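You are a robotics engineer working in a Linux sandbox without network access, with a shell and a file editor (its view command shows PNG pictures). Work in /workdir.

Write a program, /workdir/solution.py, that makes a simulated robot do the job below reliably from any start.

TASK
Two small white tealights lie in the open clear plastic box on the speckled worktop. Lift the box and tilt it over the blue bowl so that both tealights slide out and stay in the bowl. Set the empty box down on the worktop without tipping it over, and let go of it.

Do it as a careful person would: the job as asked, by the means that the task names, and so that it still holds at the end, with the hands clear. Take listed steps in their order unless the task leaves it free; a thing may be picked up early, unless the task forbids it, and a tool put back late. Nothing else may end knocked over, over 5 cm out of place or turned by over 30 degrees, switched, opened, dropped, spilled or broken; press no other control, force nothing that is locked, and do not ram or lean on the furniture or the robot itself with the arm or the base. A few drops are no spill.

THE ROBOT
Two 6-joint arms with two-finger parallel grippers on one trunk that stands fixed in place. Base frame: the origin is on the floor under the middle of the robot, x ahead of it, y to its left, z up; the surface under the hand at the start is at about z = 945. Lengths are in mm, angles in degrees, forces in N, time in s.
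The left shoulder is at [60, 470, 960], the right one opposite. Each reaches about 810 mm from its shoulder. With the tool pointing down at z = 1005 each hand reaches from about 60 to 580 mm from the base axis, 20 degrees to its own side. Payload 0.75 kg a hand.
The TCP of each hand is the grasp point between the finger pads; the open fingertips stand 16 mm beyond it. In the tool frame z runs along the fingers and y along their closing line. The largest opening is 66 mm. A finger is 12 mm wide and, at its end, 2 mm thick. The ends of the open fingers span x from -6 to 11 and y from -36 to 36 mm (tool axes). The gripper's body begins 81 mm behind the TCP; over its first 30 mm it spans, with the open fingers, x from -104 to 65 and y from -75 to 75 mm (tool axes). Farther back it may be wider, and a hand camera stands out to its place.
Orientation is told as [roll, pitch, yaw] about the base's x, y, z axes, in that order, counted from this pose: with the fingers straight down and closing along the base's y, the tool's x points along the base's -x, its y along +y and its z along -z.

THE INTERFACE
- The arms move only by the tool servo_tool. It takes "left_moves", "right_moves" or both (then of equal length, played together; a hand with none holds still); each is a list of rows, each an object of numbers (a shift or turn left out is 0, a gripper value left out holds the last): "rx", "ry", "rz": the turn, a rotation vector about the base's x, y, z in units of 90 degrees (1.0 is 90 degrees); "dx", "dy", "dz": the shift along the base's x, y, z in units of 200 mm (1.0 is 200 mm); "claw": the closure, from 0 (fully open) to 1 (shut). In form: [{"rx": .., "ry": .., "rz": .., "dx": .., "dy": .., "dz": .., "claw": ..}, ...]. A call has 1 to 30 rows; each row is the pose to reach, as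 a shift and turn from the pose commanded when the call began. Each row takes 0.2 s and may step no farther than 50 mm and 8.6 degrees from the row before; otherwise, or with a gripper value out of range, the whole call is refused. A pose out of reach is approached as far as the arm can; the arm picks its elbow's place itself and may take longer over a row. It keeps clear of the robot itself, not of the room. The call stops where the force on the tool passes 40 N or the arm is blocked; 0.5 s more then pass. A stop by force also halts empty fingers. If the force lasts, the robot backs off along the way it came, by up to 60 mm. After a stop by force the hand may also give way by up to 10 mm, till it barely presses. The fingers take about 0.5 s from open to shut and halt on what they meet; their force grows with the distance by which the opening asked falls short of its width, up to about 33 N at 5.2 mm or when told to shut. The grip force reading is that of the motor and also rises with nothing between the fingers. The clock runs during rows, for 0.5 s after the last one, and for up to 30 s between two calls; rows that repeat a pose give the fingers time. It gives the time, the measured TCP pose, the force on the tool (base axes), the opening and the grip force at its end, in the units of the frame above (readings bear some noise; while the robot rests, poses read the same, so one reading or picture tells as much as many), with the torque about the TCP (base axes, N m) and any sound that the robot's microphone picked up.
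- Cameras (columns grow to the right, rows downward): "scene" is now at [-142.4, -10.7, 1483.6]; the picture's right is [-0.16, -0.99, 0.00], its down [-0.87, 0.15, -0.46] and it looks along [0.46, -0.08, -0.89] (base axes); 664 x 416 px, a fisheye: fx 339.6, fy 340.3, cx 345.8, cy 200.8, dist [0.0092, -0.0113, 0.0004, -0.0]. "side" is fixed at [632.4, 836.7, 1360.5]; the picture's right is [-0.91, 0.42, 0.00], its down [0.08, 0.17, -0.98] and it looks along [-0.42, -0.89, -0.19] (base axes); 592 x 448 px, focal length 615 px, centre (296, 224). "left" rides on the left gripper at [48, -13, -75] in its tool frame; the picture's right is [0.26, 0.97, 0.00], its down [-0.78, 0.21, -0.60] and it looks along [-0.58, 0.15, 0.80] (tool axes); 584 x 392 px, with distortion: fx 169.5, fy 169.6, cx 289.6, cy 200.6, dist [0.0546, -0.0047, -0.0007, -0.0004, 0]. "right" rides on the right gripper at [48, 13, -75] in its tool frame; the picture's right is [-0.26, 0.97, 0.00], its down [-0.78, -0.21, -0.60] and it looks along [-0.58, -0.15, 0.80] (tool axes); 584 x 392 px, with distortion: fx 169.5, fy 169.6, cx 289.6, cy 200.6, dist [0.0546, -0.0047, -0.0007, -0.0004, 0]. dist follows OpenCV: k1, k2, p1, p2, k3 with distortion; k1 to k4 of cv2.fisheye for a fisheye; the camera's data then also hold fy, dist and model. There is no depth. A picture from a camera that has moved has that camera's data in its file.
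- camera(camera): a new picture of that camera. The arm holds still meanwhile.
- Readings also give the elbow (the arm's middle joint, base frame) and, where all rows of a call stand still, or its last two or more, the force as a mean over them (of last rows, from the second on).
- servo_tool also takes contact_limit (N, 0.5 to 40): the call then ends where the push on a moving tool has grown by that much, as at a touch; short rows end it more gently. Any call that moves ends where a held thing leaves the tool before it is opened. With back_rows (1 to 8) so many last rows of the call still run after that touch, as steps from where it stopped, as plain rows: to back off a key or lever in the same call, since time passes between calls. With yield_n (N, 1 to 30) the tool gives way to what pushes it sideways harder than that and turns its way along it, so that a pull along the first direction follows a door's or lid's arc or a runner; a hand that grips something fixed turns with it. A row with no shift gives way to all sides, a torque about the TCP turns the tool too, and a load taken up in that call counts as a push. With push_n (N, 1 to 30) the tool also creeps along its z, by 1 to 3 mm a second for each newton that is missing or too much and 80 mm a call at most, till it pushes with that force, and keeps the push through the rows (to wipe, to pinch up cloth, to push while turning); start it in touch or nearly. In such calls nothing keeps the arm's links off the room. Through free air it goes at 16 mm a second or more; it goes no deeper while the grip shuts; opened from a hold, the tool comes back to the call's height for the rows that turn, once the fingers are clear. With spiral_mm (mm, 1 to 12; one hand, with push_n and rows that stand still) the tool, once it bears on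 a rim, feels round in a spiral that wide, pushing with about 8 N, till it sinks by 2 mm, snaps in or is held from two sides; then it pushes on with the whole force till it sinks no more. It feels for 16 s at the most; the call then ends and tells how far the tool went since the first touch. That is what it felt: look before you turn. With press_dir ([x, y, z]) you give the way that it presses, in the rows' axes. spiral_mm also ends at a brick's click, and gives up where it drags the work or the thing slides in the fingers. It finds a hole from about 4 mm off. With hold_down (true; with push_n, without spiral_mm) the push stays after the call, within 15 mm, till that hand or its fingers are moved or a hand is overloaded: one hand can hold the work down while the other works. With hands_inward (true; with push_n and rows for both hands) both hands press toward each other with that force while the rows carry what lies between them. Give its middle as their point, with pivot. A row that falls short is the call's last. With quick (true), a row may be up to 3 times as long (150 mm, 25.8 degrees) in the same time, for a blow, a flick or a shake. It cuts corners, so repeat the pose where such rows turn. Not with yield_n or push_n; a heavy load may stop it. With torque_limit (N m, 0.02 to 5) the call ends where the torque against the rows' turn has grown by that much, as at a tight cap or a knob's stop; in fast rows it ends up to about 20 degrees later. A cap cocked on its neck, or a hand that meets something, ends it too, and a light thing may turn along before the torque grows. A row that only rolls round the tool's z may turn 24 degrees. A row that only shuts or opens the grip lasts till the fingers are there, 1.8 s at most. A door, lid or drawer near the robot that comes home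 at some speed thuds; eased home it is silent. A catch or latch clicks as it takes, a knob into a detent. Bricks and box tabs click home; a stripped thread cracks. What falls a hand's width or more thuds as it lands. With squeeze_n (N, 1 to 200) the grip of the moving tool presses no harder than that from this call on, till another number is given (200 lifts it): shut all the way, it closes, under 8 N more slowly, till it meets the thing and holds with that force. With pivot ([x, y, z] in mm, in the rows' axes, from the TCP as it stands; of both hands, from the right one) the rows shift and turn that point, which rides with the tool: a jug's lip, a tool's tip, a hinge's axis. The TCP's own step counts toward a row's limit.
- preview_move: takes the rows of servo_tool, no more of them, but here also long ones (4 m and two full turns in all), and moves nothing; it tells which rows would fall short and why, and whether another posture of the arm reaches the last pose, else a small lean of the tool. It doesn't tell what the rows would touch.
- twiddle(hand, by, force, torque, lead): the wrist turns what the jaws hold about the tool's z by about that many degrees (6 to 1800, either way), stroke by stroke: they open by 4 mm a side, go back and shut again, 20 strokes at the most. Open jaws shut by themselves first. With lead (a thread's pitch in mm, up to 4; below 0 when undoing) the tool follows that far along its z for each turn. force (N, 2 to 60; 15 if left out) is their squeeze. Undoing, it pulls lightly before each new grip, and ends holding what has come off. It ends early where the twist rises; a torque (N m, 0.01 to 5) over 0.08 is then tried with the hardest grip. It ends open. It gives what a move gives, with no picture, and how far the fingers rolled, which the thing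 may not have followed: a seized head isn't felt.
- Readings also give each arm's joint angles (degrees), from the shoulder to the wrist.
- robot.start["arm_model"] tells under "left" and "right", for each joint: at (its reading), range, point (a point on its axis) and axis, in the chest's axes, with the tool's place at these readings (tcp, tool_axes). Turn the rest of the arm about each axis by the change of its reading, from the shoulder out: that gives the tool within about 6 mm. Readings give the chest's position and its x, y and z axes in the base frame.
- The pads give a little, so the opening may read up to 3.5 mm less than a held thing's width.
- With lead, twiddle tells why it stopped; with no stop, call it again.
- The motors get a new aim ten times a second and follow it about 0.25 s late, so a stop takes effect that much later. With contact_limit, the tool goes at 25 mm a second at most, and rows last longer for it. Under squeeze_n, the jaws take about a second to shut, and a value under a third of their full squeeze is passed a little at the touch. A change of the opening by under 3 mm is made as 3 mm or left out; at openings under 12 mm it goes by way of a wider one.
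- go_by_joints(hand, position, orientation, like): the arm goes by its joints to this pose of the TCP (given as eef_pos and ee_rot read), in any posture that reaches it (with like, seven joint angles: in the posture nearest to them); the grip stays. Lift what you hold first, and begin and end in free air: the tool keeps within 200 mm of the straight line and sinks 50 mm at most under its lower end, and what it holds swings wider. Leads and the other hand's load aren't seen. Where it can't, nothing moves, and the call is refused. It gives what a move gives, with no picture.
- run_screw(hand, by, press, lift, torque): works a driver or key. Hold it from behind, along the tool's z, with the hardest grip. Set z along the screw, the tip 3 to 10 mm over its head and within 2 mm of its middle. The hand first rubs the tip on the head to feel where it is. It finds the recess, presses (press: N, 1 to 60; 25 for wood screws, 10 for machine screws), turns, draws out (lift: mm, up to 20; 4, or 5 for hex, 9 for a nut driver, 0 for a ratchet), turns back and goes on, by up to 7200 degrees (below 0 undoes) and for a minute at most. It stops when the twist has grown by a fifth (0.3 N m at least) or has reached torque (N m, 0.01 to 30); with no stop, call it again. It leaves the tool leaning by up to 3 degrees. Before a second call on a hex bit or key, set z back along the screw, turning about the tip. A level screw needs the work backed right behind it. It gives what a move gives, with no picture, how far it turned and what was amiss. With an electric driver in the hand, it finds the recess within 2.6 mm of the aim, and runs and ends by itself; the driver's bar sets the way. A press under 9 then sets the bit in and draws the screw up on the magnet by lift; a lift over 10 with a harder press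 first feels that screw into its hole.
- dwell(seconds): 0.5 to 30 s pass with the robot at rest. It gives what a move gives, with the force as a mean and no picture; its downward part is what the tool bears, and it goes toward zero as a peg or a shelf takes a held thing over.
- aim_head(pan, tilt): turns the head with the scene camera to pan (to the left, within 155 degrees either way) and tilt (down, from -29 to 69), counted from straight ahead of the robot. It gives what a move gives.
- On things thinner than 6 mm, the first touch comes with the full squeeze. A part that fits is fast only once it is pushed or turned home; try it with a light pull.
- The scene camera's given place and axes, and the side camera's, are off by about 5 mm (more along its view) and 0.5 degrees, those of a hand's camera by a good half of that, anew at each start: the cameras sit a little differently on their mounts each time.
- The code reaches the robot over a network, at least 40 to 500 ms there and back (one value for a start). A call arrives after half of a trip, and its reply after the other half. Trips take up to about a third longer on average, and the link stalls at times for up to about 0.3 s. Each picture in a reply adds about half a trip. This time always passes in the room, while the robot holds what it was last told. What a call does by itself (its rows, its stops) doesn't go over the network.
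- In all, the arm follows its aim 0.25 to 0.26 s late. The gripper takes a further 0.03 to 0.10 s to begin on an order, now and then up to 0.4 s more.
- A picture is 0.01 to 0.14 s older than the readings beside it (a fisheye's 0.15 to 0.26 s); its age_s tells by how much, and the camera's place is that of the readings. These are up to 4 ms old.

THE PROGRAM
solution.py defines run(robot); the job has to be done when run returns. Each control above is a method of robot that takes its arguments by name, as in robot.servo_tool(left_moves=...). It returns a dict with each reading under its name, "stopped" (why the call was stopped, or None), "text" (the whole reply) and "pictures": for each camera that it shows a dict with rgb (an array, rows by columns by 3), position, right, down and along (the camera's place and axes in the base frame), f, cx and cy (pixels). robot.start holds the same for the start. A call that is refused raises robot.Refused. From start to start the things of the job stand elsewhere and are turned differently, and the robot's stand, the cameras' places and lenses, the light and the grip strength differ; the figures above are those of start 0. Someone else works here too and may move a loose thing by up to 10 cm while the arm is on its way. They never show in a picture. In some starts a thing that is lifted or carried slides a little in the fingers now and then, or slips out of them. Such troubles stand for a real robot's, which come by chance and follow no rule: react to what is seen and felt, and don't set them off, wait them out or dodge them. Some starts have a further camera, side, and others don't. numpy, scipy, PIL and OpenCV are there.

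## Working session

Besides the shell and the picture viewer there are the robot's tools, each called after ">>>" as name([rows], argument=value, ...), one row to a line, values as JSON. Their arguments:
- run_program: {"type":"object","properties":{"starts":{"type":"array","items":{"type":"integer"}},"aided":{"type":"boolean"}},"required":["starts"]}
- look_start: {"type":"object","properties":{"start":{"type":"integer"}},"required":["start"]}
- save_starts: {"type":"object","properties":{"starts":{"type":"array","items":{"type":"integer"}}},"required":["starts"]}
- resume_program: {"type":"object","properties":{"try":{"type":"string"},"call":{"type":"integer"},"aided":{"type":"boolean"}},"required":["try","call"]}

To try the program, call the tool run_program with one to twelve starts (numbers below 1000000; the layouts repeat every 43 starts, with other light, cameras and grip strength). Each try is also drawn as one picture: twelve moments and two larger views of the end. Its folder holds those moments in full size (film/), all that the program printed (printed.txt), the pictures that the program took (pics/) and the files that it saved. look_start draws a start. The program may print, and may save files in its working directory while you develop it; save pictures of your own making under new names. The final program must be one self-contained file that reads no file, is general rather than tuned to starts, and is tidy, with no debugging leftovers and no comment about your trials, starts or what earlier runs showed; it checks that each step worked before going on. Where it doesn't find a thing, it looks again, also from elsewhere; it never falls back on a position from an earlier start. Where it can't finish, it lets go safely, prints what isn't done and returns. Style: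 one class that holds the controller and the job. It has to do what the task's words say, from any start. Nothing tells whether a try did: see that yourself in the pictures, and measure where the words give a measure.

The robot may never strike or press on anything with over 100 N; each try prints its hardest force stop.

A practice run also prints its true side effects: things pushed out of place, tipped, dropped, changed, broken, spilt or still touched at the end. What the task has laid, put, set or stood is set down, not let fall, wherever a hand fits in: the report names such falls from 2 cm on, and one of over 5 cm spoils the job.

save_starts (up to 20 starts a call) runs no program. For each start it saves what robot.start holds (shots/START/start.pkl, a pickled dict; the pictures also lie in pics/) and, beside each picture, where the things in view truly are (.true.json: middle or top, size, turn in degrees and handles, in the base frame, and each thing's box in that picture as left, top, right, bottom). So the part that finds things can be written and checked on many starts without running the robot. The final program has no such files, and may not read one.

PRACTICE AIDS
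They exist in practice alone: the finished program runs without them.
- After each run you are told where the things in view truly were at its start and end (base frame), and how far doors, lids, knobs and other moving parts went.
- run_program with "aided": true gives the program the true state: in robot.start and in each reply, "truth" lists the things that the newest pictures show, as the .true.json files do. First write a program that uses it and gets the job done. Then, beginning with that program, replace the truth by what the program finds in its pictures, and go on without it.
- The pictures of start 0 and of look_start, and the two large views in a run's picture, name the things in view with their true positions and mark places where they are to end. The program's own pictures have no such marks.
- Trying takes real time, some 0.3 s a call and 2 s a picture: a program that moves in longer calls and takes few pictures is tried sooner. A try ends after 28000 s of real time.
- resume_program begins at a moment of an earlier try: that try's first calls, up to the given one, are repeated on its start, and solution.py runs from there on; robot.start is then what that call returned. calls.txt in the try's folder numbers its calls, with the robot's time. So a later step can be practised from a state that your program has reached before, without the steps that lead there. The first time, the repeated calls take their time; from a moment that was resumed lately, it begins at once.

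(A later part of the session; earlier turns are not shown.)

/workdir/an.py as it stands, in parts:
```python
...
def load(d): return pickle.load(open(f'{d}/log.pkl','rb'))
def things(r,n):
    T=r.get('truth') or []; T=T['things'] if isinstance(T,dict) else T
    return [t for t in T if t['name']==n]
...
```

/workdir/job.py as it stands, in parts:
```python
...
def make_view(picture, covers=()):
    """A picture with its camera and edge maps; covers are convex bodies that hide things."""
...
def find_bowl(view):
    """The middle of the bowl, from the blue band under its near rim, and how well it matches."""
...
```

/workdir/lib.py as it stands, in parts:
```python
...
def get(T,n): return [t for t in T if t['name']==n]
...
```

>>> run_program(starts=[1020,1021,1024,1025,1029,1034,1042,1045,1053,1056,1061,1066])

```text
start 1020: the program ran to its end; ended at 214 s after 91 calls; force stops 0; side effects: none; picture: runs/016_start1020/film.png
truly, at the start (base frame, mm): food box middle [567.0, 37.0, 976.0], turned 97.0 degrees; cereal bowl middle [548.0, -176.0, 979.0], turned 58.0 degrees; tealight middle [571.0, 7.0, 958.0], turned 7.0 degrees; tealight middle [563.0, 67.0, 959.0], turned 7.0 degrees; jug mixer plug middle [520.0, -678.0, 1100.0], turned -180.0 degrees; front large ring knob middle [440.0, 490.0, 872.0], turned to 0.0 degrees (shut 0.0, open 150.0); mixer dial middle [579.0, -480.0, 989.0], turned to 0.0 degrees (shut 0.0, open 90.0); front small ring knob middle [440.0, 375.0, 872.0], turned to 0.0 degrees (shut 0.0, open 150.0); jug mixer cord middle [573.0, -634.0, 972.0]; back small ring knob middle [440.0, 260.0, 872.0], turned to 0.0 degrees (shut 0.0, open 150.0); oven mode dial middle [434.0, 472.0, 755.0], turned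 to 0.0 degrees (shut 0.0, open 270.0); mixer jug middle [718.0, -420.0, 1129.0], turned -90.0 degrees
truly, at the end (base frame, mm): food box middle [538.0, 9.0, 975.0], turned 82.0 degrees; cereal bowl middle [616.0, -164.0, 979.0], turned 60.0 degrees; tealight middle [624.0, -161.0, 961.0], turned 13.0 degrees; tealight middle [599.0, -150.0, 972.0], turned 75.0 degrees; jug mixer plug middle [520.0, -678.0, 1100.0], turned -180.0 degrees; mixer dial middle [579.0, -480.0, 989.0], turned to 0.0 degrees (shut 0.0, open 90.0); front large ring knob middle [440.0, 490.0, 872.0], turned to 0.0 degrees (shut 0.0, open 150.0); front small ring knob middle [440.0, 375.0, 872.0], turned to 0.0 degrees (shut 0.0, open 150.0); jug mixer cord middle [573.0, -634.0, 972.0]; back small ring knob middle [440.0, 260.0, 872.0], turned to 0.0 degrees (shut 0.0, open 150.0); mixer jug middle [718.0, -420.0, 1129.0], turned -90.0 degrees; oven mode dial middle [434.0, 472.0, 755.0], turned to 0.0 degrees (shut 0.0, open 270.0)
truly, parts that move: front large ring knob turns from 0 (shut) to 150 (open) degrees: 0 at the start, 0 to 0 on the way, 0 at the end; mixer dial turns from 0 (shut) to 90 (open) degrees: 0 at the start, 0 to 0 on the way, 0 at the end; front small ring knob turns from 0 (shut) to 150 (open) degrees: 0 at the start, 0 to 0 on the way, 0 at the end; back small ring knob turns from 0 (shut) to 150 (open) degrees: 0 at the start, 0 to 0 on the way, 0 at the end; oven mode dial turns from 0 (shut) to 270 (open) degrees: 0 at the start, 0 to 0 on the way, 0 at the end; back large ring knob turns from 0 (shut) to 150 (open) degrees: 0 at the start, 0 to 0 on the way, 0 at the end; oven temperature dial turns from 0 (shut) to 260 (open) degrees: 0 at the start,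 0 to 0 on the way, 0 at the end; top corner unit drawer slides from 0 (shut) to 475 (open) mm: 0 at the start, 0 to 0 on the way, 0 at the end
Starting over: the bowl is not where it was.
Done.

start 1021: the program ran to its end; ended at 113 s after 42 calls; force stops 0; side effects: none; picture: runs/016_start1021/film.png
truly, at the start (base frame, mm): food box middle [529.0, 2.0, 975.0], turned -103.0 degrees; cereal bowl middle [560.0, -200.0, 979.0], turned -90.0 degrees; tealight middle [535.0, 31.0, 957.0], turned 168.0 degrees; tealight middle [523.0, -27.0, 957.0], turned 167.0 degrees; jug mixer plug middle [520.0, -678.0, 1100.0], turned -180.0 degrees; front large ring knob middle [440.0, 490.0, 872.0], turned to 0.0 degrees (shut 0.0, open 150.0); mixer dial middle [579.0, -480.0, 989.0], turned to 0.0 degrees (shut 0.0, open 90.0); front small ring knob middle [440.0, 375.0, 872.0], turned to 0.0 degrees (shut 0.0, open 150.0); jug mixer cord middle [573.0, -634.0, 972.0]; back small ring knob middle [440.0, 260.0, 872.0], turned to 0.0 degrees (shut 0.0, open 150.0); oven mode dial middle [434.0, 472.0, 755.0], turned to 0.0 degrees (shut 0.0, open 270.0); mixer jug middle [718.0, -420.0, 1129.0], turned -90.0 degrees
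truly, at the end (base frame, mm): food box middle [529.0, -10.0, 975.0], turned -101.0 degrees; cereal bowl middle [560.0, -200.0, 979.0], turned -90.0 degrees; tealight middle [553.0, -217.0, 964.0], turned -111.0 degrees; tealight middle [550.0, -177.0, 967.0], turned 160.0 degrees; jug mixer plug middle [520.0, -678.0, 1100.0], turned -180.0 degrees; front large ring knob middle [440.0, 490.0, 872.0], turned to 0.0 degrees (shut 0.0, open 150.0); front small ring knob middle [440.0, 375.0, 872.0], turned to 0.0 degrees (shut 0.0, open 150.0); mixer dial middle [579.0, -480.0, 989.0], turned to 0.0 degrees (shut 0.0, open 90.0); jug mixer cord middle [573.0, -634.0, 972.0]; back small ring knob middle [440.0, 260.0, 872.0], turned to 0.0 degrees (shut 0.0, open 150.0); oven mode dial middle [434.0, 472.0, 755.0], turned to 0.0 degrees (shut 0.0, open 270.0); mixer jug middle [718.0, -420.0, 1129.0], turned -90.0 degrees
truly, parts that move: front large ring knob turns from 0 (shut) to 150 (open) degrees: 0 at the start, 0 to 0 on the way, 0 at the end; mixer dial turns from 0 (shut) to 90 (open) degrees: 0 at the start, 0 to 0 on the way, 0 at the end; front small ring knob turns from 0 (shut) to 150 (open) degrees: 0 at the start, 0 to 0 on the way, 0 at the end; back small ring knob turns from 0 (shut) to 150 (open) degrees: 0 at the start, 0 to 0 on the way, 0 at the end; oven mode dial turns from 0 (shut) to 270 (open) degrees: 0 at the start, 0 to 0 on the way, 0 at the end; back large ring knob turns from 0 (shut) to 150 (open) degrees: 0 at the start, 0 to 0 on the way, 0 at the end; oven temperature dial turns from 0 (shut) to 260 (open) degrees: 0 at the start, 0 to 0 on the way, 0 at the end; top corner unit drawer slides from 0 (shut) to 475 (open) mm: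 0 at the start, 0 to 0 on the way, 0 at the end
Done.

start 1024: the program ran to its end; ended at 98 s after 42 calls; force stops 0; side effects: none; picture: runs/016_start1024/film.png
truly, at the start (base frame, mm): food box middle [458.0, -27.0, 975.0], turned 3.0 degrees; cereal bowl middle [496.0, -196.0, 979.0], turned -176.0 degrees; tealight middle [428.0, -29.0, 957.0], turned -87.0 degrees; tealight middle [488.0, -25.0, 957.0], turned -87.0 degrees; jug mixer plug middle [420.0, -678.0, 1100.0], turned -180.0 degrees; mixer dial middle [479.0, -480.0, 989.0], turned to 0.0 degrees (shut 0.0, open 90.0); front large ring knob middle [340.0, 490.0, 872.0], turned to 0.0 degrees (shut 0.0, open 150.0); jug mixer cord middle [473.0, -634.0, 972.0]; front small ring knob middle [340.0, 375.0, 872.0], turned to 0.0 degrees (shut 0.0, open 150.0); mixer jug middle [618.0, -420.0, 1129.0], turned -90.0 degrees; back small ring knob middle [340.0, 260.0, 872.0], turned to 0.0 degrees (shut 0.0, open 150.0); mixer lid middle [670.0, -420.0, 1260.0], turned -90.0 degrees; jug mixer middle [644.0, -420.0, 1101.0], turned -90.0 degrees; oven mode dial middle [334.0, 472.0, 755.0], turned to 0.0 degrees (shut 0.0, open 270.0); back large ring knob middle [340.0, 145.0, 872.0], turned to 0.0 degrees (shut 0.0, open 150.0)
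truly, at the end (base frame, mm): food box middle [458.0, -49.0, 975.0], turned -14.0 degrees; cereal bowl middle [496.0, -196.0, 979.0], turned -176.0 degrees; tealight middle [509.0, -193.0, 961.0], turned 129.0 degrees; tealight middle [468.0, -192.0, 968.0], turned -37.0 degrees; jug mixer plug middle [420.0, -678.0, 1100.0], turned -180.0 degrees; mixer dial middle [479.0, -480.0, 989.0], turned to 0.0 degrees (shut 0.0, open 90.0); front large ring knob middle [340.0, 490.0, 872.0], turned to 0.0 degrees (shut 0.0, open 150.0); front small ring knob middle [340.0, 375.0, 872.0], turned to 0.0 degrees (shut 0.0, open 150.0); jug mixer cord middle [473.0, -634.0, 972.0]; mixer jug middle [618.0, -420.0, 1129.0], turned -90.0 degrees; back small ring knob middle [340.0, 260.0, 872.0], turned to 0.0 degrees (shut 0.0, open 150.0); mixer lid middle [670.0, -420.0, 1260.0], turned -90.0 degrees; oven mode dial middle [334.0, 472.0, 755.0], turned to 0.0 degrees (shut 0.0, open 270.0); jug mixer middle [644.0, -420.0, 1101.0], turned -90.0 degrees; back large ring knob middle [340.0, 145.0, 872.0], turned to 0.0 degrees (shut 0.0, open 150.0)
truly, parts that move: mixer dial turns from 0 (shut) to 90 (open) degrees: 0 at the start, 0 to 0 on the way, 0 at the end; front large ring knob turns from 0 (shut) to 150 (open) degrees: 0 at the start, 0 to 0 on the way, 0 at the end; front small ring knob turns from 0 (shut) to 150 (open) degrees: 0 at the start, 0 to 0 on the way, 0 at the end; back small ring knob turns from 0 (shut) to 150 (open) degrees: 0 at the start, 0 to 0 on the way, 0 at the end; oven mode dial turns from 0 (shut) to 270 (open) degrees: 0 at the start, 0 to 0 on the way, 0 at the end; back large ring knob turns from 0 (shut) to 150 (open) degrees: 0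 at the start, 0 to 0 on the way, 0 at the end; oven temperature dial turns from 0 (shut) to 260 (open) degrees: 0 at the start, 0 to 0 on the way, 0 at the end; top corner unit drawer slides from 0 (shut) to 475 (open) mm: 0 at the start, 0 to 0 on the way, 0 at the end
Done.

start 1025: the program ran to its end; ended at 98 s after 40 calls; force stops 0; side effects: none; picture: runs/016_start1025/film.png
truly, at the start (base frame, mm): food box middle [450.0, 30.0, 975.0], turned 101.0 degrees; cereal bowl middle [434.0, -174.0, 979.0], turned -75.0 degrees; tealight middle [456.0, 1.0, 957.0], turned 11.0 degrees; tealight middle [444.0, 59.0, 957.0], turned 11.0 degrees; mixer dial middle [429.0, -480.0, 989.0], turned to 0.0 degrees (shut 0.0, open 90.0); jug mixer plug middle [370.0, -678.0, 1100.0], turned -180.0 degrees; jug mixer cord middle [423.0, -634.0, 972.0]; mixer jug middle [568.0, -420.0, 1129.0], turned -90.0 degrees; front large ring knob middle [290.0, 490.0, 872.0], turned to 0.0 degrees (shut 0.0, open 150.0); front small ring knob middle [290.0, 375.0, 872.0], turned to 0.0 degrees (shut 0.0, open 150.0); mixer lid middle [620.0, -420.0, 1260.0], turned -90.0 degrees; back small ring knob middle [290.0, 260.0, 872.0], turned to 0.0 degrees (shut 0.0, open 150.0); jug mixer middle [594.0, -420.0, 1101.0], turned -90.0 degrees; oven mode dial middle [284.0, 472.0, 755.0], turned to 0.0 degrees (shut 0.0, open 270.0); top corner unit drawer middle [524.0, -350.0, 814.0], slid to 0.0 (shut 0.0, open 475.0); back large ring knob middle [290.0, 145.0, 872.0], turned to 0.0 degrees (shut 0.0, open 150.0)
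truly, at the end (base frame, mm): food box middle [449.0, 28.0, 975.0], turned 102.0 degrees; cereal bowl middle [434.0, -174.0, 979.0], turned -75.0 degrees; tealight middle [443.0, -187.0, 961.0], turned 30.0 degrees; tealight middle [440.0, -156.0, 971.0], turned 87.0 degrees; mixer dial middle [429.0, -480.0, 989.0], turned to 0.0 degrees (shut 0.0, open 90.0); jug mixer plug middle [370.0, -678.0, 1100.0], turned -180.0 degrees; jug mixer cord middle [423.0, -634.0, 972.0]; front large ring knob middle [290.0, 490.0, 872.0], turned to 0.0 degrees (shut 0.0, open 150.0); mixer jug middle [568.0, -420.0, 1129.0], turned -90.0 degrees; front small ring knob middle [290.0, 375.0, 872.0], turned to 0.0 degrees (shut 0.0, open 150.0); mixer lid middle [620.0, -420.0, 1260.0], turned -90.0 degrees; back small ring knob middle [290.0, 260.0, 872.0], turned to 0.0 degrees (shut 0.0, open 150.0); jug mixer middle [594.0, -420.0, 1101.0], turned -90.0 degrees; oven mode dial middle [284.0, 472.0, 755.0], turned to 0.0 degrees (shut 0.0, open 270.0); top corner unit drawer middle [524.0, -350.0, 814.0], slid to 0.0 (shut 0.0, open 475.0); back large ring knob middle [290.0, 145.0, 872.0], turned to 0.0 degrees (shut 0.0, open 150.0)
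truly, parts that move: mixer dial turns from 0 (shut) to 90 (open) degrees: 0 at the start, 0 to 0 on the way, 0 at the end; front large ring knob turns from 0 (shut) to 150 (open) degrees: 0 at the start, 0 to 0 on the way, 0 at the end; front small ring knob turns from 0 (shut) to 150 (open) degrees: 0 at the start, 0 to 0 on the way, 0 at the end; back small ring knob turns from 0 (shut) to 150 (open) degrees: 0 at the start, 0 to 0 on the way, 0 at the end; oven mode dial turns from 0 (shut) to 270 (open) degrees: 0 at the start, 0 to 0 on the way, 0 at the end; top corner unit drawer slides from 0 (shut) to 475 (open) mm: 0 at the start, 0 to 0 on the way, 0 at the end; back large ring knob turns from 0 (shut) to 150 (open) degrees: 0 at the start, 0 to 0 on the way, 0 at the end; oven temperature dial turns from 0 (shut) to 260 (open) degrees: 0 at the start, 0 to 0 on the way, 0 at the end
Done.

start 1029: the program ran to its end; ended at 105 s after 43 calls; force stops 0; side effects: none; picture: runs/016_start1029/film.png
truly, at the start (base frame, mm): food box middle [365.0, -15.0, 975.0], turned -59.0 degrees; cereal bowl middle [410.0, -200.0, 979.0], turned -90.0 degrees; tealight middle [350.0, 11.0, 957.0], turned -149.0 degrees; tealight middle [380.0, -41.0, 957.0], turned -149.0 degrees; mixer dial middle [429.0, -480.0, 989.0], turned to 0.0 degrees (shut 0.0, open 90.0); jug mixer plug middle [370.0, -678.0, 1100.0], turned -180.0 degrees; jug mixer cord middle [423.0, -634.0, 972.0]; mixer jug middle [568.0, -420.0, 1129.0], turned -90.0 degrees; front large ring knob middle [290.0, 490.0, 872.0], turned to 0.0 degrees (shut 0.0, open 150.0); front small ring knob middle [290.0, 375.0, 872.0], turned to 0.0 degrees (shut 0.0, open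 150.0); mixer lid middle [620.0, -420.0, 1260.0], turned -90.0 degrees; back small ring knob middle [290.0, 260.0, 872.0], turned to 0.0 degrees (shut 0.0, open 150.0); jug mixer middle [594.0, -420.0, 1101.0], turned -90.0 degrees; oven mode dial middle [284.0, 472.0, 755.0], turned to 0.0 degrees (shut 0.0, open 270.0); top corner unit drawer middle [524.0, -350.0, 814.0], slid to 0.0 (shut 0.0, open 475.0); back large ring knob middle [290.0, 145.0, 872.0], turned to 0.0 degrees (shut 0.0, open 150.0)
truly, at the end (base frame, mm): food box middle [367.0, -30.0, 975.0], turned -60.0 degrees; cereal bowl middle [410.0, -200.0, 979.0], turned -90.0 degrees; tealight middle [408.0, -204.0, 961.0], turned -20.0 degrees; tealight middle [408.0, -165.0, 971.0], turned 22.0 degrees; mixer dial middle [429.0, -480.0, 989.0], turned to 0.0 degrees (shut 0.0, open 90.0); jug mixer plug middle [370.0, -678.0, 1100.0], turned -180.0 degrees; jug mixer cord middle [423.0, -634.0, 972.0]; mixer jug middle [568.0, -420.0, 1129.0], turned -90.0 degrees; front large ring knob middle [290.0, 490.0, 872.0], turned to 0.0 degrees (shut 0.0, open 150.0); front small ring knob middle [290.0, 375.0, 872.0], turned to 0.0 degrees (shut 0.0, open 150.0); mixer lid middle [620.0, -420.0, 1260.0], turned -90.0 degrees; back small ring knob middle [290.0, 260.0, 872.0], turned to 0.0 degrees (shut 0.0, open 150.0); jug mixer middle [594.0, -420.0, 1101.0], turned -90.0 degrees; oven mode dial middle [284.0, 472.0, 755.0], turned to 0.0 degrees (shut 0.0, open 270.0); top corner unit drawer middle [524.0, -350.0, 814.0], slid to 0.0 (shut 0.0, open 475.0); back large ring knob middle [290.0, 145.0, 872.0], turned to 0.0 degrees (shut 0.0, open 150.0)
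truly, parts that move: mixer dial turns from 0 (shut) to 90 (open) degrees: 0 at the start, 0 to 0 on the way, 0 at the end; front large ring knob turns from 0 (shut) to 150 (open) degrees: 0 at the start, 0 to 0 on the way, 0 at the end; front small ring knob turns from 0 (shut) to 150 (open) degrees: 0 at the start, 0 to 0 on the way, 0 at the end; back small ring knob turns from 0 (shut) to 150 (open) degrees: 0 at the start, 0 to 0 on the way, 0 at the end; oven mode dial turns from 0 (shut) to 270 (open) degrees: 0 at the start, 0 to 0 on the way, 0 at the end; top corner unit drawer slides from 0 (shut) to 475 (open) mm: 0 at the start, 0 to 0 on the way, 0 at the end; back large ring knob turns from 0 (shut) to 150 (open) degrees: 0 at the start, 0 to 0 on the way, 0 at the end; oven temperature dial turns from 0 (shut) to 260 (open) degrees: 0 at the start, 0 to 0 on the way, 0 at the end
Done.

start 1034: the program ran to its end; ended at 137 s after 63 calls; force stops 0; side effects: none; picture: runs/016_start1034/film.png
truly, at the start (base frame, mm): food box middle [558.0, 40.0, 975.0], turned -9.0 degrees; cereal bowl middle [457.0, -193.0, 979.0], turned 1.0 degrees; tealight middle [528.0, 45.0, 957.0], turned -99.0 degrees; tealight middle [588.0, 35.0, 957.0], turned -99.0 degrees; jug mixer plug middle [470.0, -678.0, 1100.0], turned -180.0 degrees; mixer dial middle [529.0, -480.0, 989.0], turned to 0.0 degrees (shut 0.0, open 90.0); front large ring knob middle [390.0, 490.0, 872.0], turned to 0.0 degrees (shut 0.0, open 150.0); front small ring knob middle [390.0, 375.0, 872.0], turned to 0.0 degrees (shut 0.0, open 150.0); jug mixer cord middle [523.0, -634.0, 972.0]; back small ring knob middle [390.0, 260.0, 872.0], turned to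 0.0 degrees (shut 0.0, open 150.0); mixer jug middle [668.0, -420.0, 1129.0], turned -90.0 degrees; oven mode dial middle [384.0, 472.0, 755.0], turned to 0.0 degrees (shut 0.0, open 270.0); mixer lid middle [720.0, -420.0, 1260.0], turned -90.0 degrees; back large ring knob middle [390.0, 145.0, 872.0], turned to 0.0 degrees (shut 0.0, open 150.0)
truly, at the end (base frame, mm): food box middle [563.0, 15.0, 975.0], turned 20.0 degrees; cereal bowl middle [457.0, -193.0, 979.0], turned 1.0 degrees; tealight middle [482.0, -214.0, 969.0], turned -106.0 degrees; tealight middle [442.0, -213.0, 972.0], turned 140.0 degrees; jug mixer plug middle [470.0, -678.0, 1100.0], turned -180.0 degrees; mixer dial middle [529.0, -480.0, 989.0], turned to 0.0 degrees (shut 0.0, open 90.0); front large ring knob middle [390.0, 490.0, 872.0], turned to 0.0 degrees (shut 0.0, open 150.0); front small ring knob middle [390.0, 375.0, 872.0], turned to 0.0 degrees (shut 0.0, open 150.0); jug mixer cord middle [523.0, -634.0, 972.0]; back small ring knob middle [390.0, 260.0, 872.0], turned to 0.0 degrees (shut 0.0, open 150.0); mixer jug middle [668.0, -420.0, 1129.0], turned -90.0 degrees; mixer lid middle [720.0, -420.0, 1260.0], turned -90.0 degrees; oven mode dial middle [384.0, 472.0, 755.0], turned to 0.0 degrees (shut 0.0, open 270.0)
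truly, parts that move: mixer dial turns from 0 (shut) to 90 (open) degrees: 0 at the start, 0 to 0 on the way, 0 at the end; front large ring knob turns from 0 (shut) to 150 (open) degrees: 0 at the start, 0 to 0 on the way, 0 at the end; front small ring knob turns from 0 (shut) to 150 (open) degrees: 0 at the start, 0 to 0 on the way, 0 at the end; back small ring knob turns from 0 (shut) to 150 (open) degrees: 0 at the start, 0 to 0 on the way, 0 at the end; oven mode dial turns from 0 (shut) to 270 (open) degrees: 0 at the start, 0 to 0 on the way, 0 at the end; back large ring knob turns from 0 (shut) to 150 (open) degrees: 0 at the start, 0 to 0 on the way, 0 at the end; oven temperature dial turns from 0 (shut) to 260 (open) degrees: 0 at the start, 0 to 0 on the way, 0 at the end; top corner unit drawer slides from 0 (shut) to 475 (open) mm: 0 at the start, 0 to 0 on the way, 0 at the end
Done.

start 1042: the program ran to its end; ended at 96 s after 41 calls; force stops 0; side effects: none; picture: runs/016_start1042/film.png
truly, at the start (base frame, mm): food box middle [497.0, 14.0, 975.0], turned 4.0 degrees; cereal bowl middle [578.0, -243.0, 979.0], turned 102.0 degrees; tealight middle [467.0, 12.0, 957.0], turned -86.0 degrees; tealight middle [527.0, 16.0, 957.0], turned -86.0 degrees; mixer dial middle [529.0, -530.0, 989.0], turned to 0.0 degrees (shut 0.0, open 90.0); front large ring knob middle [390.0, 440.0, 872.0], turned to 0.0 degrees (shut 0.0, open 150.0); jug mixer plug middle [470.0, -728.0, 1100.0], turned -180.0 degrees; front small ring knob middle [390.0, 325.0, 872.0], turned to 0.0 degrees (shut 0.0, open 150.0); jug mixer cord middle [523.0, -684.0, 972.0]; mixer jug middle [668.0, -470.0, 1129.0], turned -90.0 degrees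; back small ring knob middle [390.0, 210.0, 872.0], turned to 0.0 degrees (shut 0.0, open 150.0); mixer lid middle [720.0, -470.0, 1260.0], turned -90.0 degrees; oven mode dial middle [384.0, 423.0, 755.0], turned to 0.0 degrees (shut 0.0, open 270.0); jug mixer middle [694.0, -470.0, 1101.0], turned -90.0 degrees
truly, at the end (base frame, mm): food box middle [498.0, -1.0, 975.0], turned 3.0 degrees; cereal bowl middle [578.0, -243.0, 979.0], turned 102.0 degrees; tealight middle [551.0, -233.0, 968.0], turned -3.0 degrees; tealight middle [584.0, -255.0, 961.0], turned -88.0 degrees; mixer dial middle [529.0, -530.0, 989.0], turned to 0.0 degrees (shut 0.0, open 90.0); front large ring knob middle [390.0, 440.0, 872.0], turned to 0.0 degrees (shut 0.0, open 150.0); jug mixer plug middle [470.0, -728.0, 1100.0], turned -180.0 degrees; front small ring knob middle [390.0, 325.0, 872.0], turned to 0.0 degrees (shut 0.0, open 150.0); jug mixer cord middle [523.0, -684.0, 972.0]; mixer jug middle [668.0, -470.0, 1129.0], turned -90.0 degrees; back small ring knob middle [390.0, 210.0, 872.0], turned to 0.0 degrees (shut 0.0, open 150.0); oven mode dial middle [384.0, 423.0, 755.0], turned to 0.0 degrees (shut 0.0, open 270.0); mixer lid middle [720.0, -470.0, 1260.0], turned -90.0 degrees
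truly, parts that move: mixer dial turns from 0 (shut) to 90 (open) degrees: 0 at the start, 0 to 0 on the way, 0 at the end; front large ring knob turns from 0 (shut) to 150 (open) degrees: 0 at the start, 0 to 0 on the way, 0 at the end; front small ring knob turns from 0 (shut) to 150 (open) degrees: 0 at the start, 0 to 0 on the way, 0 at the end; back small ring knob turns from 0 (shut) to 150 (open) degrees: 0 at the start, 0 to 0 on the way, 0 at the end; oven mode dial turns from 0 (shut) to 270 (open) degrees: 0 at the start, 0 to 0 on the way, 0 at the end; back large ring knob turns from 0 (shut) to 150 (open) degrees: 0 at the start, 0 to 0 on the way, 0 at the end; oven temperature dial turns from 0 (shut) to 260 (open) degrees: 0 at the start, 0 to 0 on the way, 0 at the end; top corner unit drawer slides from 0 (shut) to 475 (open) mm: 0 at the start, 0 to 0 on the way, 0 at the end
Done.

start 1045: the program ran to its end; ended at 157 s after 67 calls; force stops 0; side effects: none; picture: runs/016_start1045/film.png
truly, at the start (base frame, mm): food box middle [504.0, 25.0, 975.0], turned -94.0 degrees; cereal bowl middle [600.0, -174.0, 979.0], turned 13.0 degrees; tealight middle [506.0, 55.0, 957.0], turned 176.0 degrees; tealight middle [502.0, -5.0, 957.0], turned 176.0 degrees; jug mixer plug middle [520.0, -678.0, 1100.0], turned -180.0 degrees; front large ring knob middle [440.0, 490.0, 872.0], turned to 0.0 degrees (shut 0.0, open 150.0); mixer dial middle [579.0, -480.0, 989.0], turned to 0.0 degrees (shut 0.0, open 90.0); front small ring knob middle [440.0, 375.0, 872.0], turned to 0.0 degrees (shut 0.0, open 150.0); jug mixer cord middle [573.0, -634.0, 972.0]; back small ring knob middle [440.0, 260.0, 872.0], turned to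 0.0 degrees (shut 0.0, open 150.0); oven mode dial middle [434.0, 472.0, 755.0], turned to 0.0 degrees (shut 0.0, open 270.0); mixer jug middle [718.0, -420.0, 1129.0], turned -90.0 degrees
truly, at the end (base frame, mm): food box middle [504.0, 17.0, 975.0], turned -152.0 degrees; cereal bowl middle [600.0, -174.0, 979.0], turned 13.0 degrees; tealight middle [611.0, -164.0, 961.0], turned 138.0 degrees; tealight middle [594.0, -188.0, 972.0], turned 128.0 degrees; jug mixer plug middle [520.0, -678.0, 1100.0], turned -180.0 degrees; front large ring knob middle [440.0, 490.0, 872.0], turned to 0.0 degrees (shut 0.0, open 150.0); front small ring knob middle [440.0, 375.0, 872.0], turned to 0.0 degrees (shut 0.0, open 150.0); mixer dial middle [579.0, -480.0, 989.0], turned to 0.0 degrees (shut 0.0, open 90.0); jug mixer cord middle [573.0, -634.0, 972.0]; back small ring knob middle [440.0, 260.0, 872.0], turned to 0.0 degrees (shut 0.0, open 150.0); oven mode dial middle [434.0, 472.0, 755.0], turned to 0.0 degrees (shut 0.0, open 270.0); mixer jug middle [718.0, -420.0, 1129.0], turned -90.0 degrees
truly, parts that move: front large ring knob turns from 0 (shut) to 150 (open) degrees: 0 at the start, 0 to 0 on the way, 0 at the end; mixer dial turns from 0 (shut) to 90 (open) degrees: 0 at the start, 0 to 0 on the way, 0 at the end; front small ring knob turns from 0 (shut) to 150 (open) degrees: 0 at the start, 0 to 0 on the way, 0 at the end; back small ring knob turns from 0 (shut) to 150 (open) degrees: 0 at the start, 0 to 0 on the way, 0 at the end; oven mode dial turns from 0 (shut) to 270 (open) degrees: 0 at the start, 0 to 0 on the way, 0 at the end; back large ring knob turns from 0 (shut) to 150 (open) degrees: 0 at the start, 0 to 0 on the way, 0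 at the end; oven temperature dial turns from 0 (shut) to 260 (open) degrees: 0 at the start, 0 to 0 on the way, 0 at the end; top corner unit drawer slides from 0 (shut) to 475 (open) mm: 0 at the start, 0 to 0 on the way, 0 at the end
Done.

start 1053: the program ran to its end; ended at 151 s after 68 calls; force stops 0; side effects: none; picture: runs/016_start1053/film.png
truly, at the start (base frame, mm): food box middle [478.0, 19.0, 975.0], turned 134.0 degrees; cereal bowl middle [555.0, -181.0, 979.0], turned -5.0 degrees; tealight middle [499.0, -3.0, 957.0], turned 44.0 degrees; tealight middle [457.0, 41.0, 957.0], turned 44.0 degrees; jug mixer plug middle [470.0, -678.0, 1100.0], turned -180.0 degrees; mixer dial middle [529.0, -480.0, 989.0], turned to 0.0 degrees (shut 0.0, open 90.0); front large ring knob middle [390.0, 490.0, 872.0], turned to 0.0 degrees (shut 0.0, open 150.0); front small ring knob middle [390.0, 375.0, 872.0], turned to 0.0 degrees (shut 0.0, open 150.0); jug mixer cord middle [523.0, -634.0, 972.0]; back small ring knob middle [390.0, 260.0, 872.0], turned to 0.0 degrees (shut 0.0, open 150.0); mixer jug middle [668.0, -420.0, 1129.0], turned -90.0 degrees; oven mode dial middle [384.0, 472.0, 755.0], turned to 0.0 degrees (shut 0.0, open 270.0); mixer lid middle [720.0, -420.0, 1260.0], turned -90.0 degrees; back large ring knob middle [390.0, 145.0, 872.0], turned to 0.0 degrees (shut 0.0, open 150.0)
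truly, at the end (base frame, mm): food box middle [480.0, -3.0, 975.0], turned 175.0 degrees; cereal bowl middle [555.0, -181.0, 979.0], turned -5.0 degrees; tealight middle [569.0, -176.0, 961.0], turned -147.0 degrees; tealight middle [547.0, -214.0, 970.0], turned 170.0 degrees; jug mixer plug middle [470.0, -678.0, 1100.0], turned -180.0 degrees; mixer dial middle [529.0, -480.0, 989.0], turned to 0.0 degrees (shut 0.0, open 90.0); front large ring knob middle [390.0, 490.0, 872.0], turned to 0.0 degrees (shut 0.0, open 150.0); front small ring knob middle [390.0, 375.0, 872.0], turned to 0.0 degrees (shut 0.0, open 150.0); jug mixer cord middle [523.0, -634.0, 972.0]; back small ring knob middle [390.0, 260.0, 872.0], turned to 0.0 degrees (shut 0.0, open 150.0); mixer jug middle [668.0, -420.0, 1129.0], turned -90.0 degrees; oven mode dial middle [384.0, 472.0, 755.0], turned to 0.0 degrees (shut 0.0, open 270.0); mixer lid middle [720.0, -420.0, 1260.0], turned -90.0 degrees; back large ring knob middle [390.0, 145.0, 872.0], turned to 0.0 degrees (shut 0.0, open 150.0)
truly, parts that move: mixer dial turns from 0 (shut) to 90 (open) degrees: 0 at the start, 0 to 0 on the way, 0 at the end; front large ring knob turns from 0 (shut) to 150 (open) degrees: 0 at the start, 0 to 0 on the way, 0 at the end; front small ring knob turns from 0 (shut) to 150 (open) degrees: 0 at the start, 0 to 0 on the way, 0 at the end; back small ring knob turns from 0 (shut) to 150 (open) degrees: 0 at the start, 0 to 0 on the way, 0 at the end; oven mode dial turns from 0 (shut) to 270 (open) degrees: 0 at the start, 0 to 0 on the way, 0 at the end; back large ring knob turns from 0 (shut) to 150 (open) degrees: 0 at the start, 0 to 0 on the way, 0 at the end; oven temperature dial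 turns from 0 (shut) to 260 (open) degrees: 0 at the start, 0 to 0 on the way, 0 at the end; top corner unit drawer slides from 0 (shut) to 475 (open) mm: 0 at the start, 0 to 0 on the way, 0 at the end
Done.

start 1056: the program ran to its end; ended at 146 s after 64 calls; force stops 0; side effects: none; picture: runs/016_start1056/film.png
truly, at the start (base frame, mm): food box middle [573.0, 2.0, 975.0], turned -58.0 degrees; cereal bowl middle [560.0, -200.0, 979.0], turned -90.0 degrees; tealight middle [557.0, 28.0, 957.0], turned -148.0 degrees; tealight middle [589.0, -24.0, 957.0], turned -148.0 degrees; jug mixer plug middle [520.0, -678.0, 1100.0], turned -180.0 degrees; front large ring knob middle [440.0, 490.0, 872.0], turned to 0.0 degrees (shut 0.0, open 150.0); mixer dial middle [579.0, -480.0, 989.0], turned to 0.0 degrees (shut 0.0, open 90.0); front small ring knob middle [440.0, 375.0, 872.0], turned to 0.0 degrees (shut 0.0, open 150.0); jug mixer cord middle [573.0, -634.0, 972.0]; back small ring knob middle [440.0, 260.0, 872.0], turned to 0.0 degrees (shut 0.0, open 150.0); oven mode dial middle [434.0, 472.0, 755.0], turned to 0.0 degrees (shut 0.0, open 270.0); mixer jug middle [718.0, -420.0, 1129.0], turned -90.0 degrees
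truly, at the end (base frame, mm): food box middle [525.0, -14.0, 975.0], turned -88.0 degrees; cereal bowl middle [560.0, -200.0, 979.0], turned -90.0 degrees; tealight middle [560.0, -177.0, 972.0], turned -84.0 degrees; tealight middle [566.0, -214.0, 961.0], turned -76.0 degrees; jug mixer plug middle [520.0, -678.0, 1100.0], turned -180.0 degrees; front large ring knob middle [440.0, 490.0, 872.0], turned to 0.0 degrees (shut 0.0, open 150.0); mixer dial middle [579.0, -480.0, 989.0], turned to 0.0 degrees (shut 0.0, open 90.0); front small ring knob middle [440.0, 375.0, 872.0], turned to 0.0 degrees (shut 0.0, open 150.0); jug mixer cord middle [573.0, -634.0, 972.0]; back small ring knob middle [440.0, 260.0, 872.0], turned to 0.0 degrees (shut 0.0, open 150.0); mixer jug middle [718.0, -420.0, 1129.0], turned -90.0 degrees; oven mode dial middle [434.0, 472.0, 755.0], turned to 0.0 degrees (shut 0.0, open 270.0)
truly, parts that move: front large ring knob turns from 0 (shut) to 150 (open) degrees: 0 at the start, 0 to 0 on the way, 0 at the end; mixer dial turns from 0 (shut) to 90 (open) degrees: 0 at the start, 0 to 0 on the way, 0 at the end; front small ring knob turns from 0 (shut) to 150 (open) degrees: 0 at the start, 0 to 0 on the way, 0 at the end; back small ring knob turns from 0 (shut) to 150 (open) degrees: 0 at the start, 0 to 0 on the way, 0 at the end; oven mode dial turns from 0 (shut) to 270 (open) degrees: 0 at the start, 0 to 0 on the way, 0 at the end; back large ring knob turns from 0 (shut) to 150 (open) degrees: 0 at the start, 0 to 0 on the way, 0 at the end; oven temperature dial turns from 0 (shut) to 260 (open) degrees: 0 at the start, 0 to 0 on the way, 0 at the end; top corner unit drawer slides from 0 (shut) to 475 (open) mm: 0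 at the start, 0 to 0 on the way, 0 at the end
Done.

start 1061: the program ran to its end; ended at 150 s after 70 calls; force stops 0; side effects: none; picture: runs/016_start1061/film.png
truly, at the start (base frame, mm): food box middle [447.0, -1.0, 975.0], turned -42.0 degrees; cereal bowl middle [441.0, -184.0, 979.0], turned -88.0 degrees; tealight middle [425.0, 19.0, 957.0], turned -132.0 degrees; tealight middle [469.0, -21.0, 957.0], turned -132.0 degrees; mixer dial middle [429.0, -480.0, 989.0], turned to 0.0 degrees (shut 0.0, open 90.0); jug mixer plug middle [370.0, -678.0, 1100.0], turned -180.0 degrees; jug mixer cord middle [423.0, -634.0, 972.0]; mixer jug middle [568.0, -420.0, 1129.0], turned -90.0 degrees; front large ring knob middle [290.0, 490.0, 872.0], turned to 0.0 degrees (shut 0.0, open 150.0); front small ring knob middle [290.0, 375.0, 872.0], turned to 0.0 degrees (shut 0.0, open 150.0); mixer lid middle [620.0, -420.0, 1260.0], turned -90.0 degrees; jug mixer middle [594.0, -420.0, 1101.0], turned -90.0 degrees; back small ring knob middle [290.0, 260.0, 872.0], turned to 0.0 degrees (shut 0.0, open 150.0); oven mode dial middle [284.0, 472.0, 755.0], turned to 0.0 degrees (shut 0.0, open 270.0); top corner unit drawer middle [524.0, -350.0, 814.0], slid to 0.0 (shut 0.0, open 475.0); back large ring knob middle [290.0, 145.0, 872.0], turned to 0.0 degrees (shut 0.0, open 150.0)
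truly, at the end (base frame, mm): food box middle [451.0, -17.0, 975.0], turned -26.0 degrees; cereal bowl middle [441.0, -184.0, 979.0], turned -88.0 degrees; tealight middle [428.0, -179.0, 961.0], turned -26.0 degrees; tealight middle [444.0, -206.0, 971.0], turned -106.0 degrees; mixer dial middle [429.0, -480.0, 989.0], turned to 0.0 degrees (shut 0.0, open 90.0); jug mixer plug middle [370.0, -678.0, 1100.0], turned -180.0 degrees; jug mixer cord middle [423.0, -634.0, 972.0]; mixer jug middle [568.0, -420.0, 1129.0], turned -90.0 degrees; front large ring knob middle [290.0, 490.0, 872.0], turned to 0.0 degrees (shut 0.0, open 150.0); front small ring knob middle [290.0, 375.0, 872.0], turned to 0.0 degrees (shut 0.0, open 150.0); mixer lid middle [620.0, -420.0, 1260.0], turned -90.0 degrees; jug mixer middle [594.0, -420.0, 1101.0], turned -90.0 degrees; back small ring knob middle [290.0, 260.0, 872.0], turned to 0.0 degrees (shut 0.0, open 150.0); oven mode dial middle [284.0, 472.0, 755.0], turned to 0.0 degrees (shut 0.0, open 270.0); top corner unit drawer middle [524.0, -350.0, 814.0], slid to 0.0 (shut 0.0, open 475.0); back large ring knob middle [290.0, 145.0, 872.0], turned to 0.0 degrees (shut 0.0, open 150.0)
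truly, parts that move: mixer dial turns from 0 (shut) to 90 (open) degrees: 0 at the start, 0 to 0 on the way, 0 at the end; front large ring knob turns from 0 (shut) to 150 (open) degrees: 0 at the start, 0 to 0 on the way, 0 at the end; front small ring knob turns from 0 (shut) to 150 (open) degrees: 0 at the start, 0 to 0 on the way, 0 at the end; back small ring knob turns from 0 (shut) to 150 (open) degrees: 0 at the start, 0 to 0 on the way, 0 at the end; oven mode dial turns from 0 (shut) to 270 (open) degrees: 0 at the start, 0 to 0 on the way, 0 at the end; top corner unit drawer slides from 0 (shut) to 475 (open) mm: 0 at the start, 0 to 0 on the way, 0 at the end; back large ring knob turns from 0 (shut) to 150 (open) degrees: 0 at the start, 0 to 0 on the way, 0 at the end; oven temperature dial turns from 0 (shut) to 260 (open) degrees: 0 at the start, 0 to 0 on the way, 0 at the end
Done.

start 1066: the program ran to its end; ended at 106 s after 42 calls; force stops 0; side effects: none; picture: runs/016_start1066/film.png
truly, at the start (base frame, mm): food box middle [540.0, -66.0, 975.0], turned -82.0 degrees; cereal bowl middle [503.0, -295.0, 979.0], turned -8.0 degrees; tealight middle [536.0, -35.0, 957.0], turned -172.0 degrees; tealight middle [544.0, -95.0, 957.0], turned -172.0 degrees; mixer dial middle [479.0, -580.0, 989.0], turned to 0.0 degrees (shut 0.0, open 90.0); front large ring knob middle [340.0, 390.0, 872.0], turned to 0.0 degrees (shut 0.0, open 150.0); jug mixer plug middle [420.0, -778.0, 1100.0], turned -180.0 degrees; mixer jug middle [618.0, -520.0, 1129.0], turned -90.0 degrees; front small ring knob middle [340.0, 275.0, 872.0], turned to 0.0 degrees (shut 0.0, open 150.0); jug mixer cord middle [473.0, -734.0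, 972.0]; mixer lid middle [670.0, -520.0, 1260.0], turned -90.0 degrees; jug mixer middle [644.0, -520.0, 1101.0], turned -90.0 degrees; oven mode dial middle [334.0, 373.0, 755.0], turned to 0.0 degrees (shut 0.0, open 270.0); back small ring knob middle [340.0, 160.0, 872.0], turned to 0.0 degrees (shut 0.0, open 150.0); top corner unit drawer middle [574.0, -450.0, 814.0], slid to 0.0 (shut 0.0, open 475.0)
truly, at the end (base frame, mm): food box middle [537.0, -75.0, 975.0], turned -79.0 degrees; cereal bowl middle [503.0, -295.0, 979.0], turned -8.0 degrees; tealight middle [515.0, -303.0, 961.0], turned -48.0 degrees; tealight middle [480.0, -301.0, 972.0], turned -77.0 degrees; mixer dial middle [479.0, -580.0, 989.0], turned to 0.0 degrees (shut 0.0, open 90.0); front large ring knob middle [340.0, 390.0, 872.0], turned to 0.0 degrees (shut 0.0, open 150.0); jug mixer plug middle [420.0, -778.0, 1100.0], turned -180.0 degrees; mixer jug middle [618.0, -520.0, 1129.0], turned -90.0 degrees; front small ring knob middle [340.0, 275.0, 872.0], turned to 0.0 degrees (shut 0.0, open 150.0); jug mixer cord middle [473.0, -734.0, 972.0]; mixer lid middle [670.0, -520.0, 1260.0], turned -90.0 degrees; jug mixer middle [644.0, -520.0, 1101.0], turned -90.0 degrees; oven mode dial middle [334.0, 373.0, 755.0], turned to 0.0 degrees (shut 0.0, open 270.0); back small ring knob middle [340.0, 160.0, 872.0], turned to 0.0 degrees (shut 0.0, open 150.0); top corner unit drawer middle [574.0, -450.0, 814.0], slid to 0.0 (shut 0.0, open 475.0)
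truly, parts that move: mixer dial turns from 0 (shut) to 90 (open) degrees: 0 at the start, 0 to 0 on the way, 0 at the end; front large ring knob turns from 0 (shut) to 150 (open) degrees: 0 at the start, 0 to 0 on the way, 0 at the end; front small ring knob turns from 0 (shut) to 150 (open) degrees: 0 at the start, 0 to 0 on the way, 0 at the end; oven mode dial turns from 0 (shut) to 270 (open) degrees: 0 at the start, 0 to 0 on the way, 0 at the end; back small ring knob turns from 0 (shut) to 150 (open) degrees: 0 at the start, 0 to 0 on the way, 0 at the end; top corner unit drawer slides from 0 (shut) to 475 (open) mm: 0 at the start, 0 to 0 on the way, 0 at the end; back large ring knob turns from 0 (shut) to 150 (open) degrees: 0 at the start, 0 to 0 on the way, 0 at the end; oven temperature dial turns from 0 (shut) to 260 (open) degrees: 0 at the start, 0 to 0 on the way, 0 at the end
Done.
```

View /workdir/runs/016_start1020/film.png

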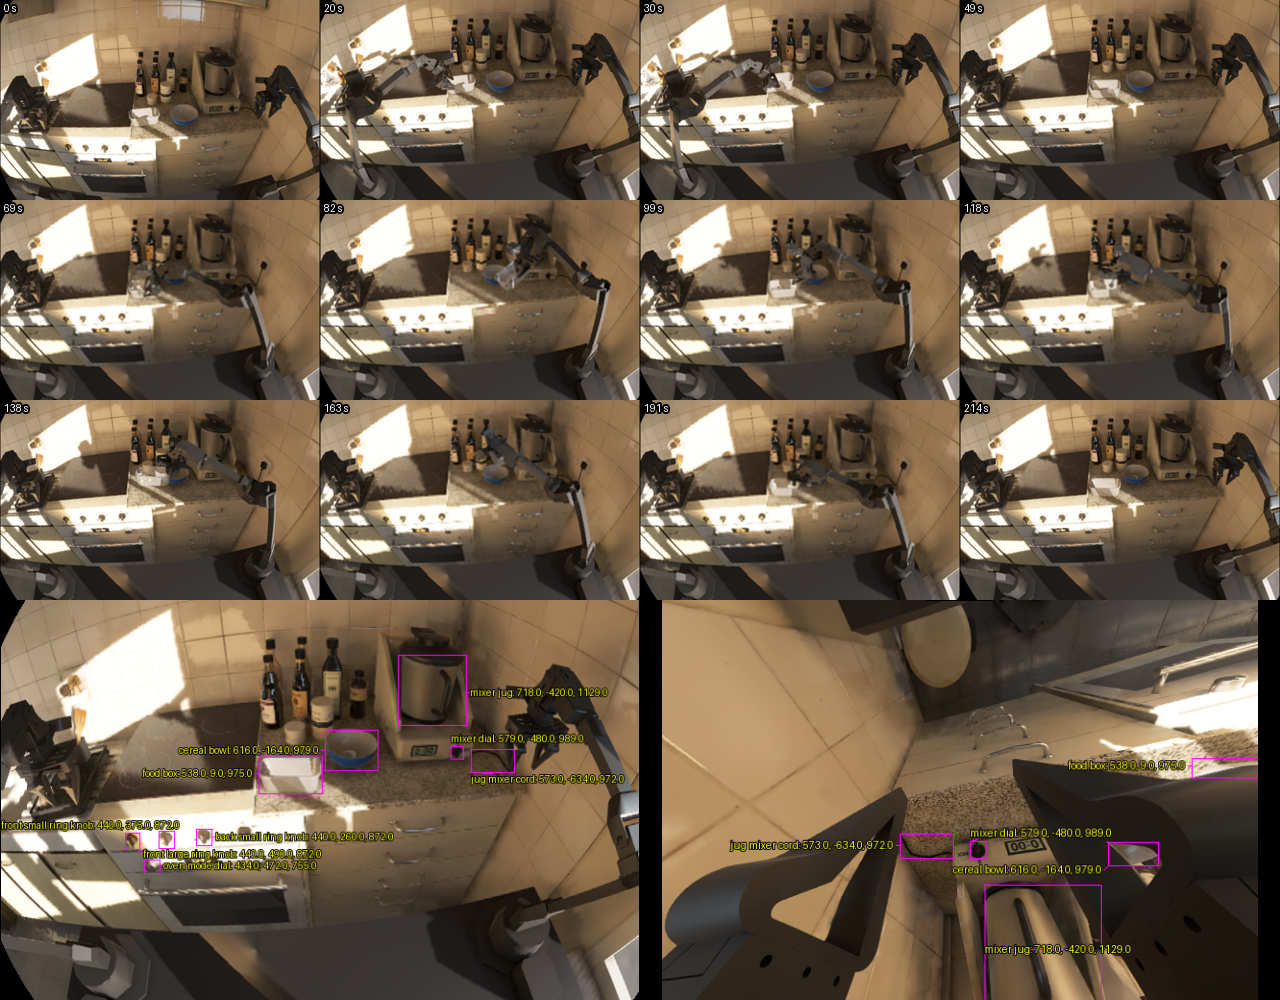

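```bash
cd /workdir && ls runs/016_start1020/pics | grep png | tr '\n' ' '; cat > t57.py <<'E'
import sys,glob,json,cv2,numpy as np
from job import *
for f in sorted(glob.glob(sys.argv[1]+'/pics/*scene.png'))[1:9]:
    j=json.load(open(f[:-4]+'.json'));j['rgb']=cv2.imread(f)[...,::-1]
    p,s=find_bowl(make_view(j));print(f.split('/')[-1],np.round(p),round(float(s),2))
E
OMP_NUM_THREADS=1 python t57.py runs/016_start1020; grep -n camera runs/016_start1020/calls.txt | head -12 | tr '\n' ';'
```

```text
000_left.png 000_right.png 000_scene.png 000_side.png 003_scene.png 006_left.png 007_scene.png 010_left.png 011_scene.png 019_scene.png 020_scene.png 033_scene.png 036_right.png 037_scene.png 039_right.png 040_scene.png 048_scene.png 052_scene.png 054_scene.png 066_scene.png 069_right.png 070_scene.png 072_right.png 073_scene.png 080_scene.png 084_scene.png 086_scene.png 093_right.png 095_scene.png 107_scene.png 109_right.png 003_scene.png [ 561. -177.] 0.89
007_scene.png [ 561. -177.] 0.88
011_scene.png [ 561. -177.] 0.88
019_scene.png [ 562. -177.] 0.88
020_scene.png [ 562. -177.] 0.88
033_scene.png [ 561. -177.] 0.89
037_scene.png [ 560. -177.] 0.76
040_scene.png [ 629. -167.] 0.54
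3:3 2.4 s camera;5:5 11.3 s camera;6:6 13.2 s camera;9:9 17.6 s camera;10:10 19.6 s camera;17:17 29.3 s camera;18:18 29.9 s camera;28:28 48.6 s camera;30:30 56.0 s camera;31:31 57.9 s camera;33:33 61.4 s camera;34:34 63.8 s camera;
```

```bash
cd /workdir && cat > t58.py <<'E'
from an import *
o=[]
for d in sys.argv[1:]:
    s=[];tb=None
    for e in load(d):
        w=e.get('who',[''])
        if e['k']=='camera': t=things(e['r'],'cereal bowl');tb=t[0]['centre'][:2] if t else tb
        if e['k']=='find_bowl':
            if 'survey' in w:
                if any(x[0]=='p' for x in s): break
                s=[];ref=e['out'][0];continue
            if 'put' in w: continue
            dd=np.linalg.norm(e['out'][0]-ref)
            s.append(('p' if 'pour' in w else 'm' if 'measure_error' in w else 'L')+f"{e['out'][1]*100:.0f}"+('!' if dd>15 else ''))
    o.append(d.split('start')[1]+' '+' '.join(s))
for i in range(0,len(o),3): print(' | '.join(f'{x:34s}' for x in o[i:i+3]))
E
OMP_NUM_THREADS=1 python t58.py runs/01[123]_*
```

```text
174 m66 m60 L73 p70 p75            | 176 m57 m37 L15! p77 p78           | 180 m72 m66 L74 p73 p77           
182 m13! m13! L29 p71 p71          | 184 m78 m46 L13! p76 p73           | 191 m63 m42 L18! p78 p77          
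192 m18 m11 L32 p72 p74            | 194 m15! m14! L61 p77 p73          | 195 m49 m18 L48 p74 p74           
197 m12 m14! L50 p77 p78           | 200 m74 m56 L69 p60 p73            | 201 m22 m16! L56 p72 p73          
218 m80 m53 L66 p68 p71            | 220 m81 m75 L81 p67 p73            | 221 m28 m36 L68 p76 p82           
222 m11! m10! L58 p73 p74          | 224 m69 m61 L77 p76 p77            | 226 m67 m70 L77 p71 p71           
229 m16! m14! L59 p72 p73          | 241 m81 m70 L72 p67 p69            | 245 m54 m15! L15! p79 p80         
247 m73 m54 L60 p68 p76            | 248 m63 m63 L71 p69 p68            | 249 m86 m87 L87 p76 p76           
250 m14! m14! L61 p68 p77          | 251 m81 m70 L81 p70 p70            | 252 m12! m13! L60 p73 p74         
254 m86 m65 L66 p69 p77            | 255 m13! m11! L22 p72 p73          | 256 m59 m63 L81 p71 p73           
257 m79 m67 L80 p71 p72            | 261 m14! m32 L58 p70 p73           | 263 m81 m78 L83 p69 p74           
266 m79 m54 L64 p71 p81            | 285 m79 m67 L74 p67 p72            | 289 m71 m58 L65 p60 p76           
```

```bash
cd /workdir && python - <<'E'
import cv2,numpy as np
ims=[cv2.resize(cv2.imread(f'runs/016_start1020/pics/{n}_scene.png')[90:230,290:470],None,fx=2,fy=2,interpolation=cv2.INTER_CUBIC) for n in ('037','040','048','052','054','066')]
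cv2.imwrite('v58.png',np.vstack([np.hstack(ims[:3]),np.hstack(ims[3:])]))
E
```

```text
(no output)
```

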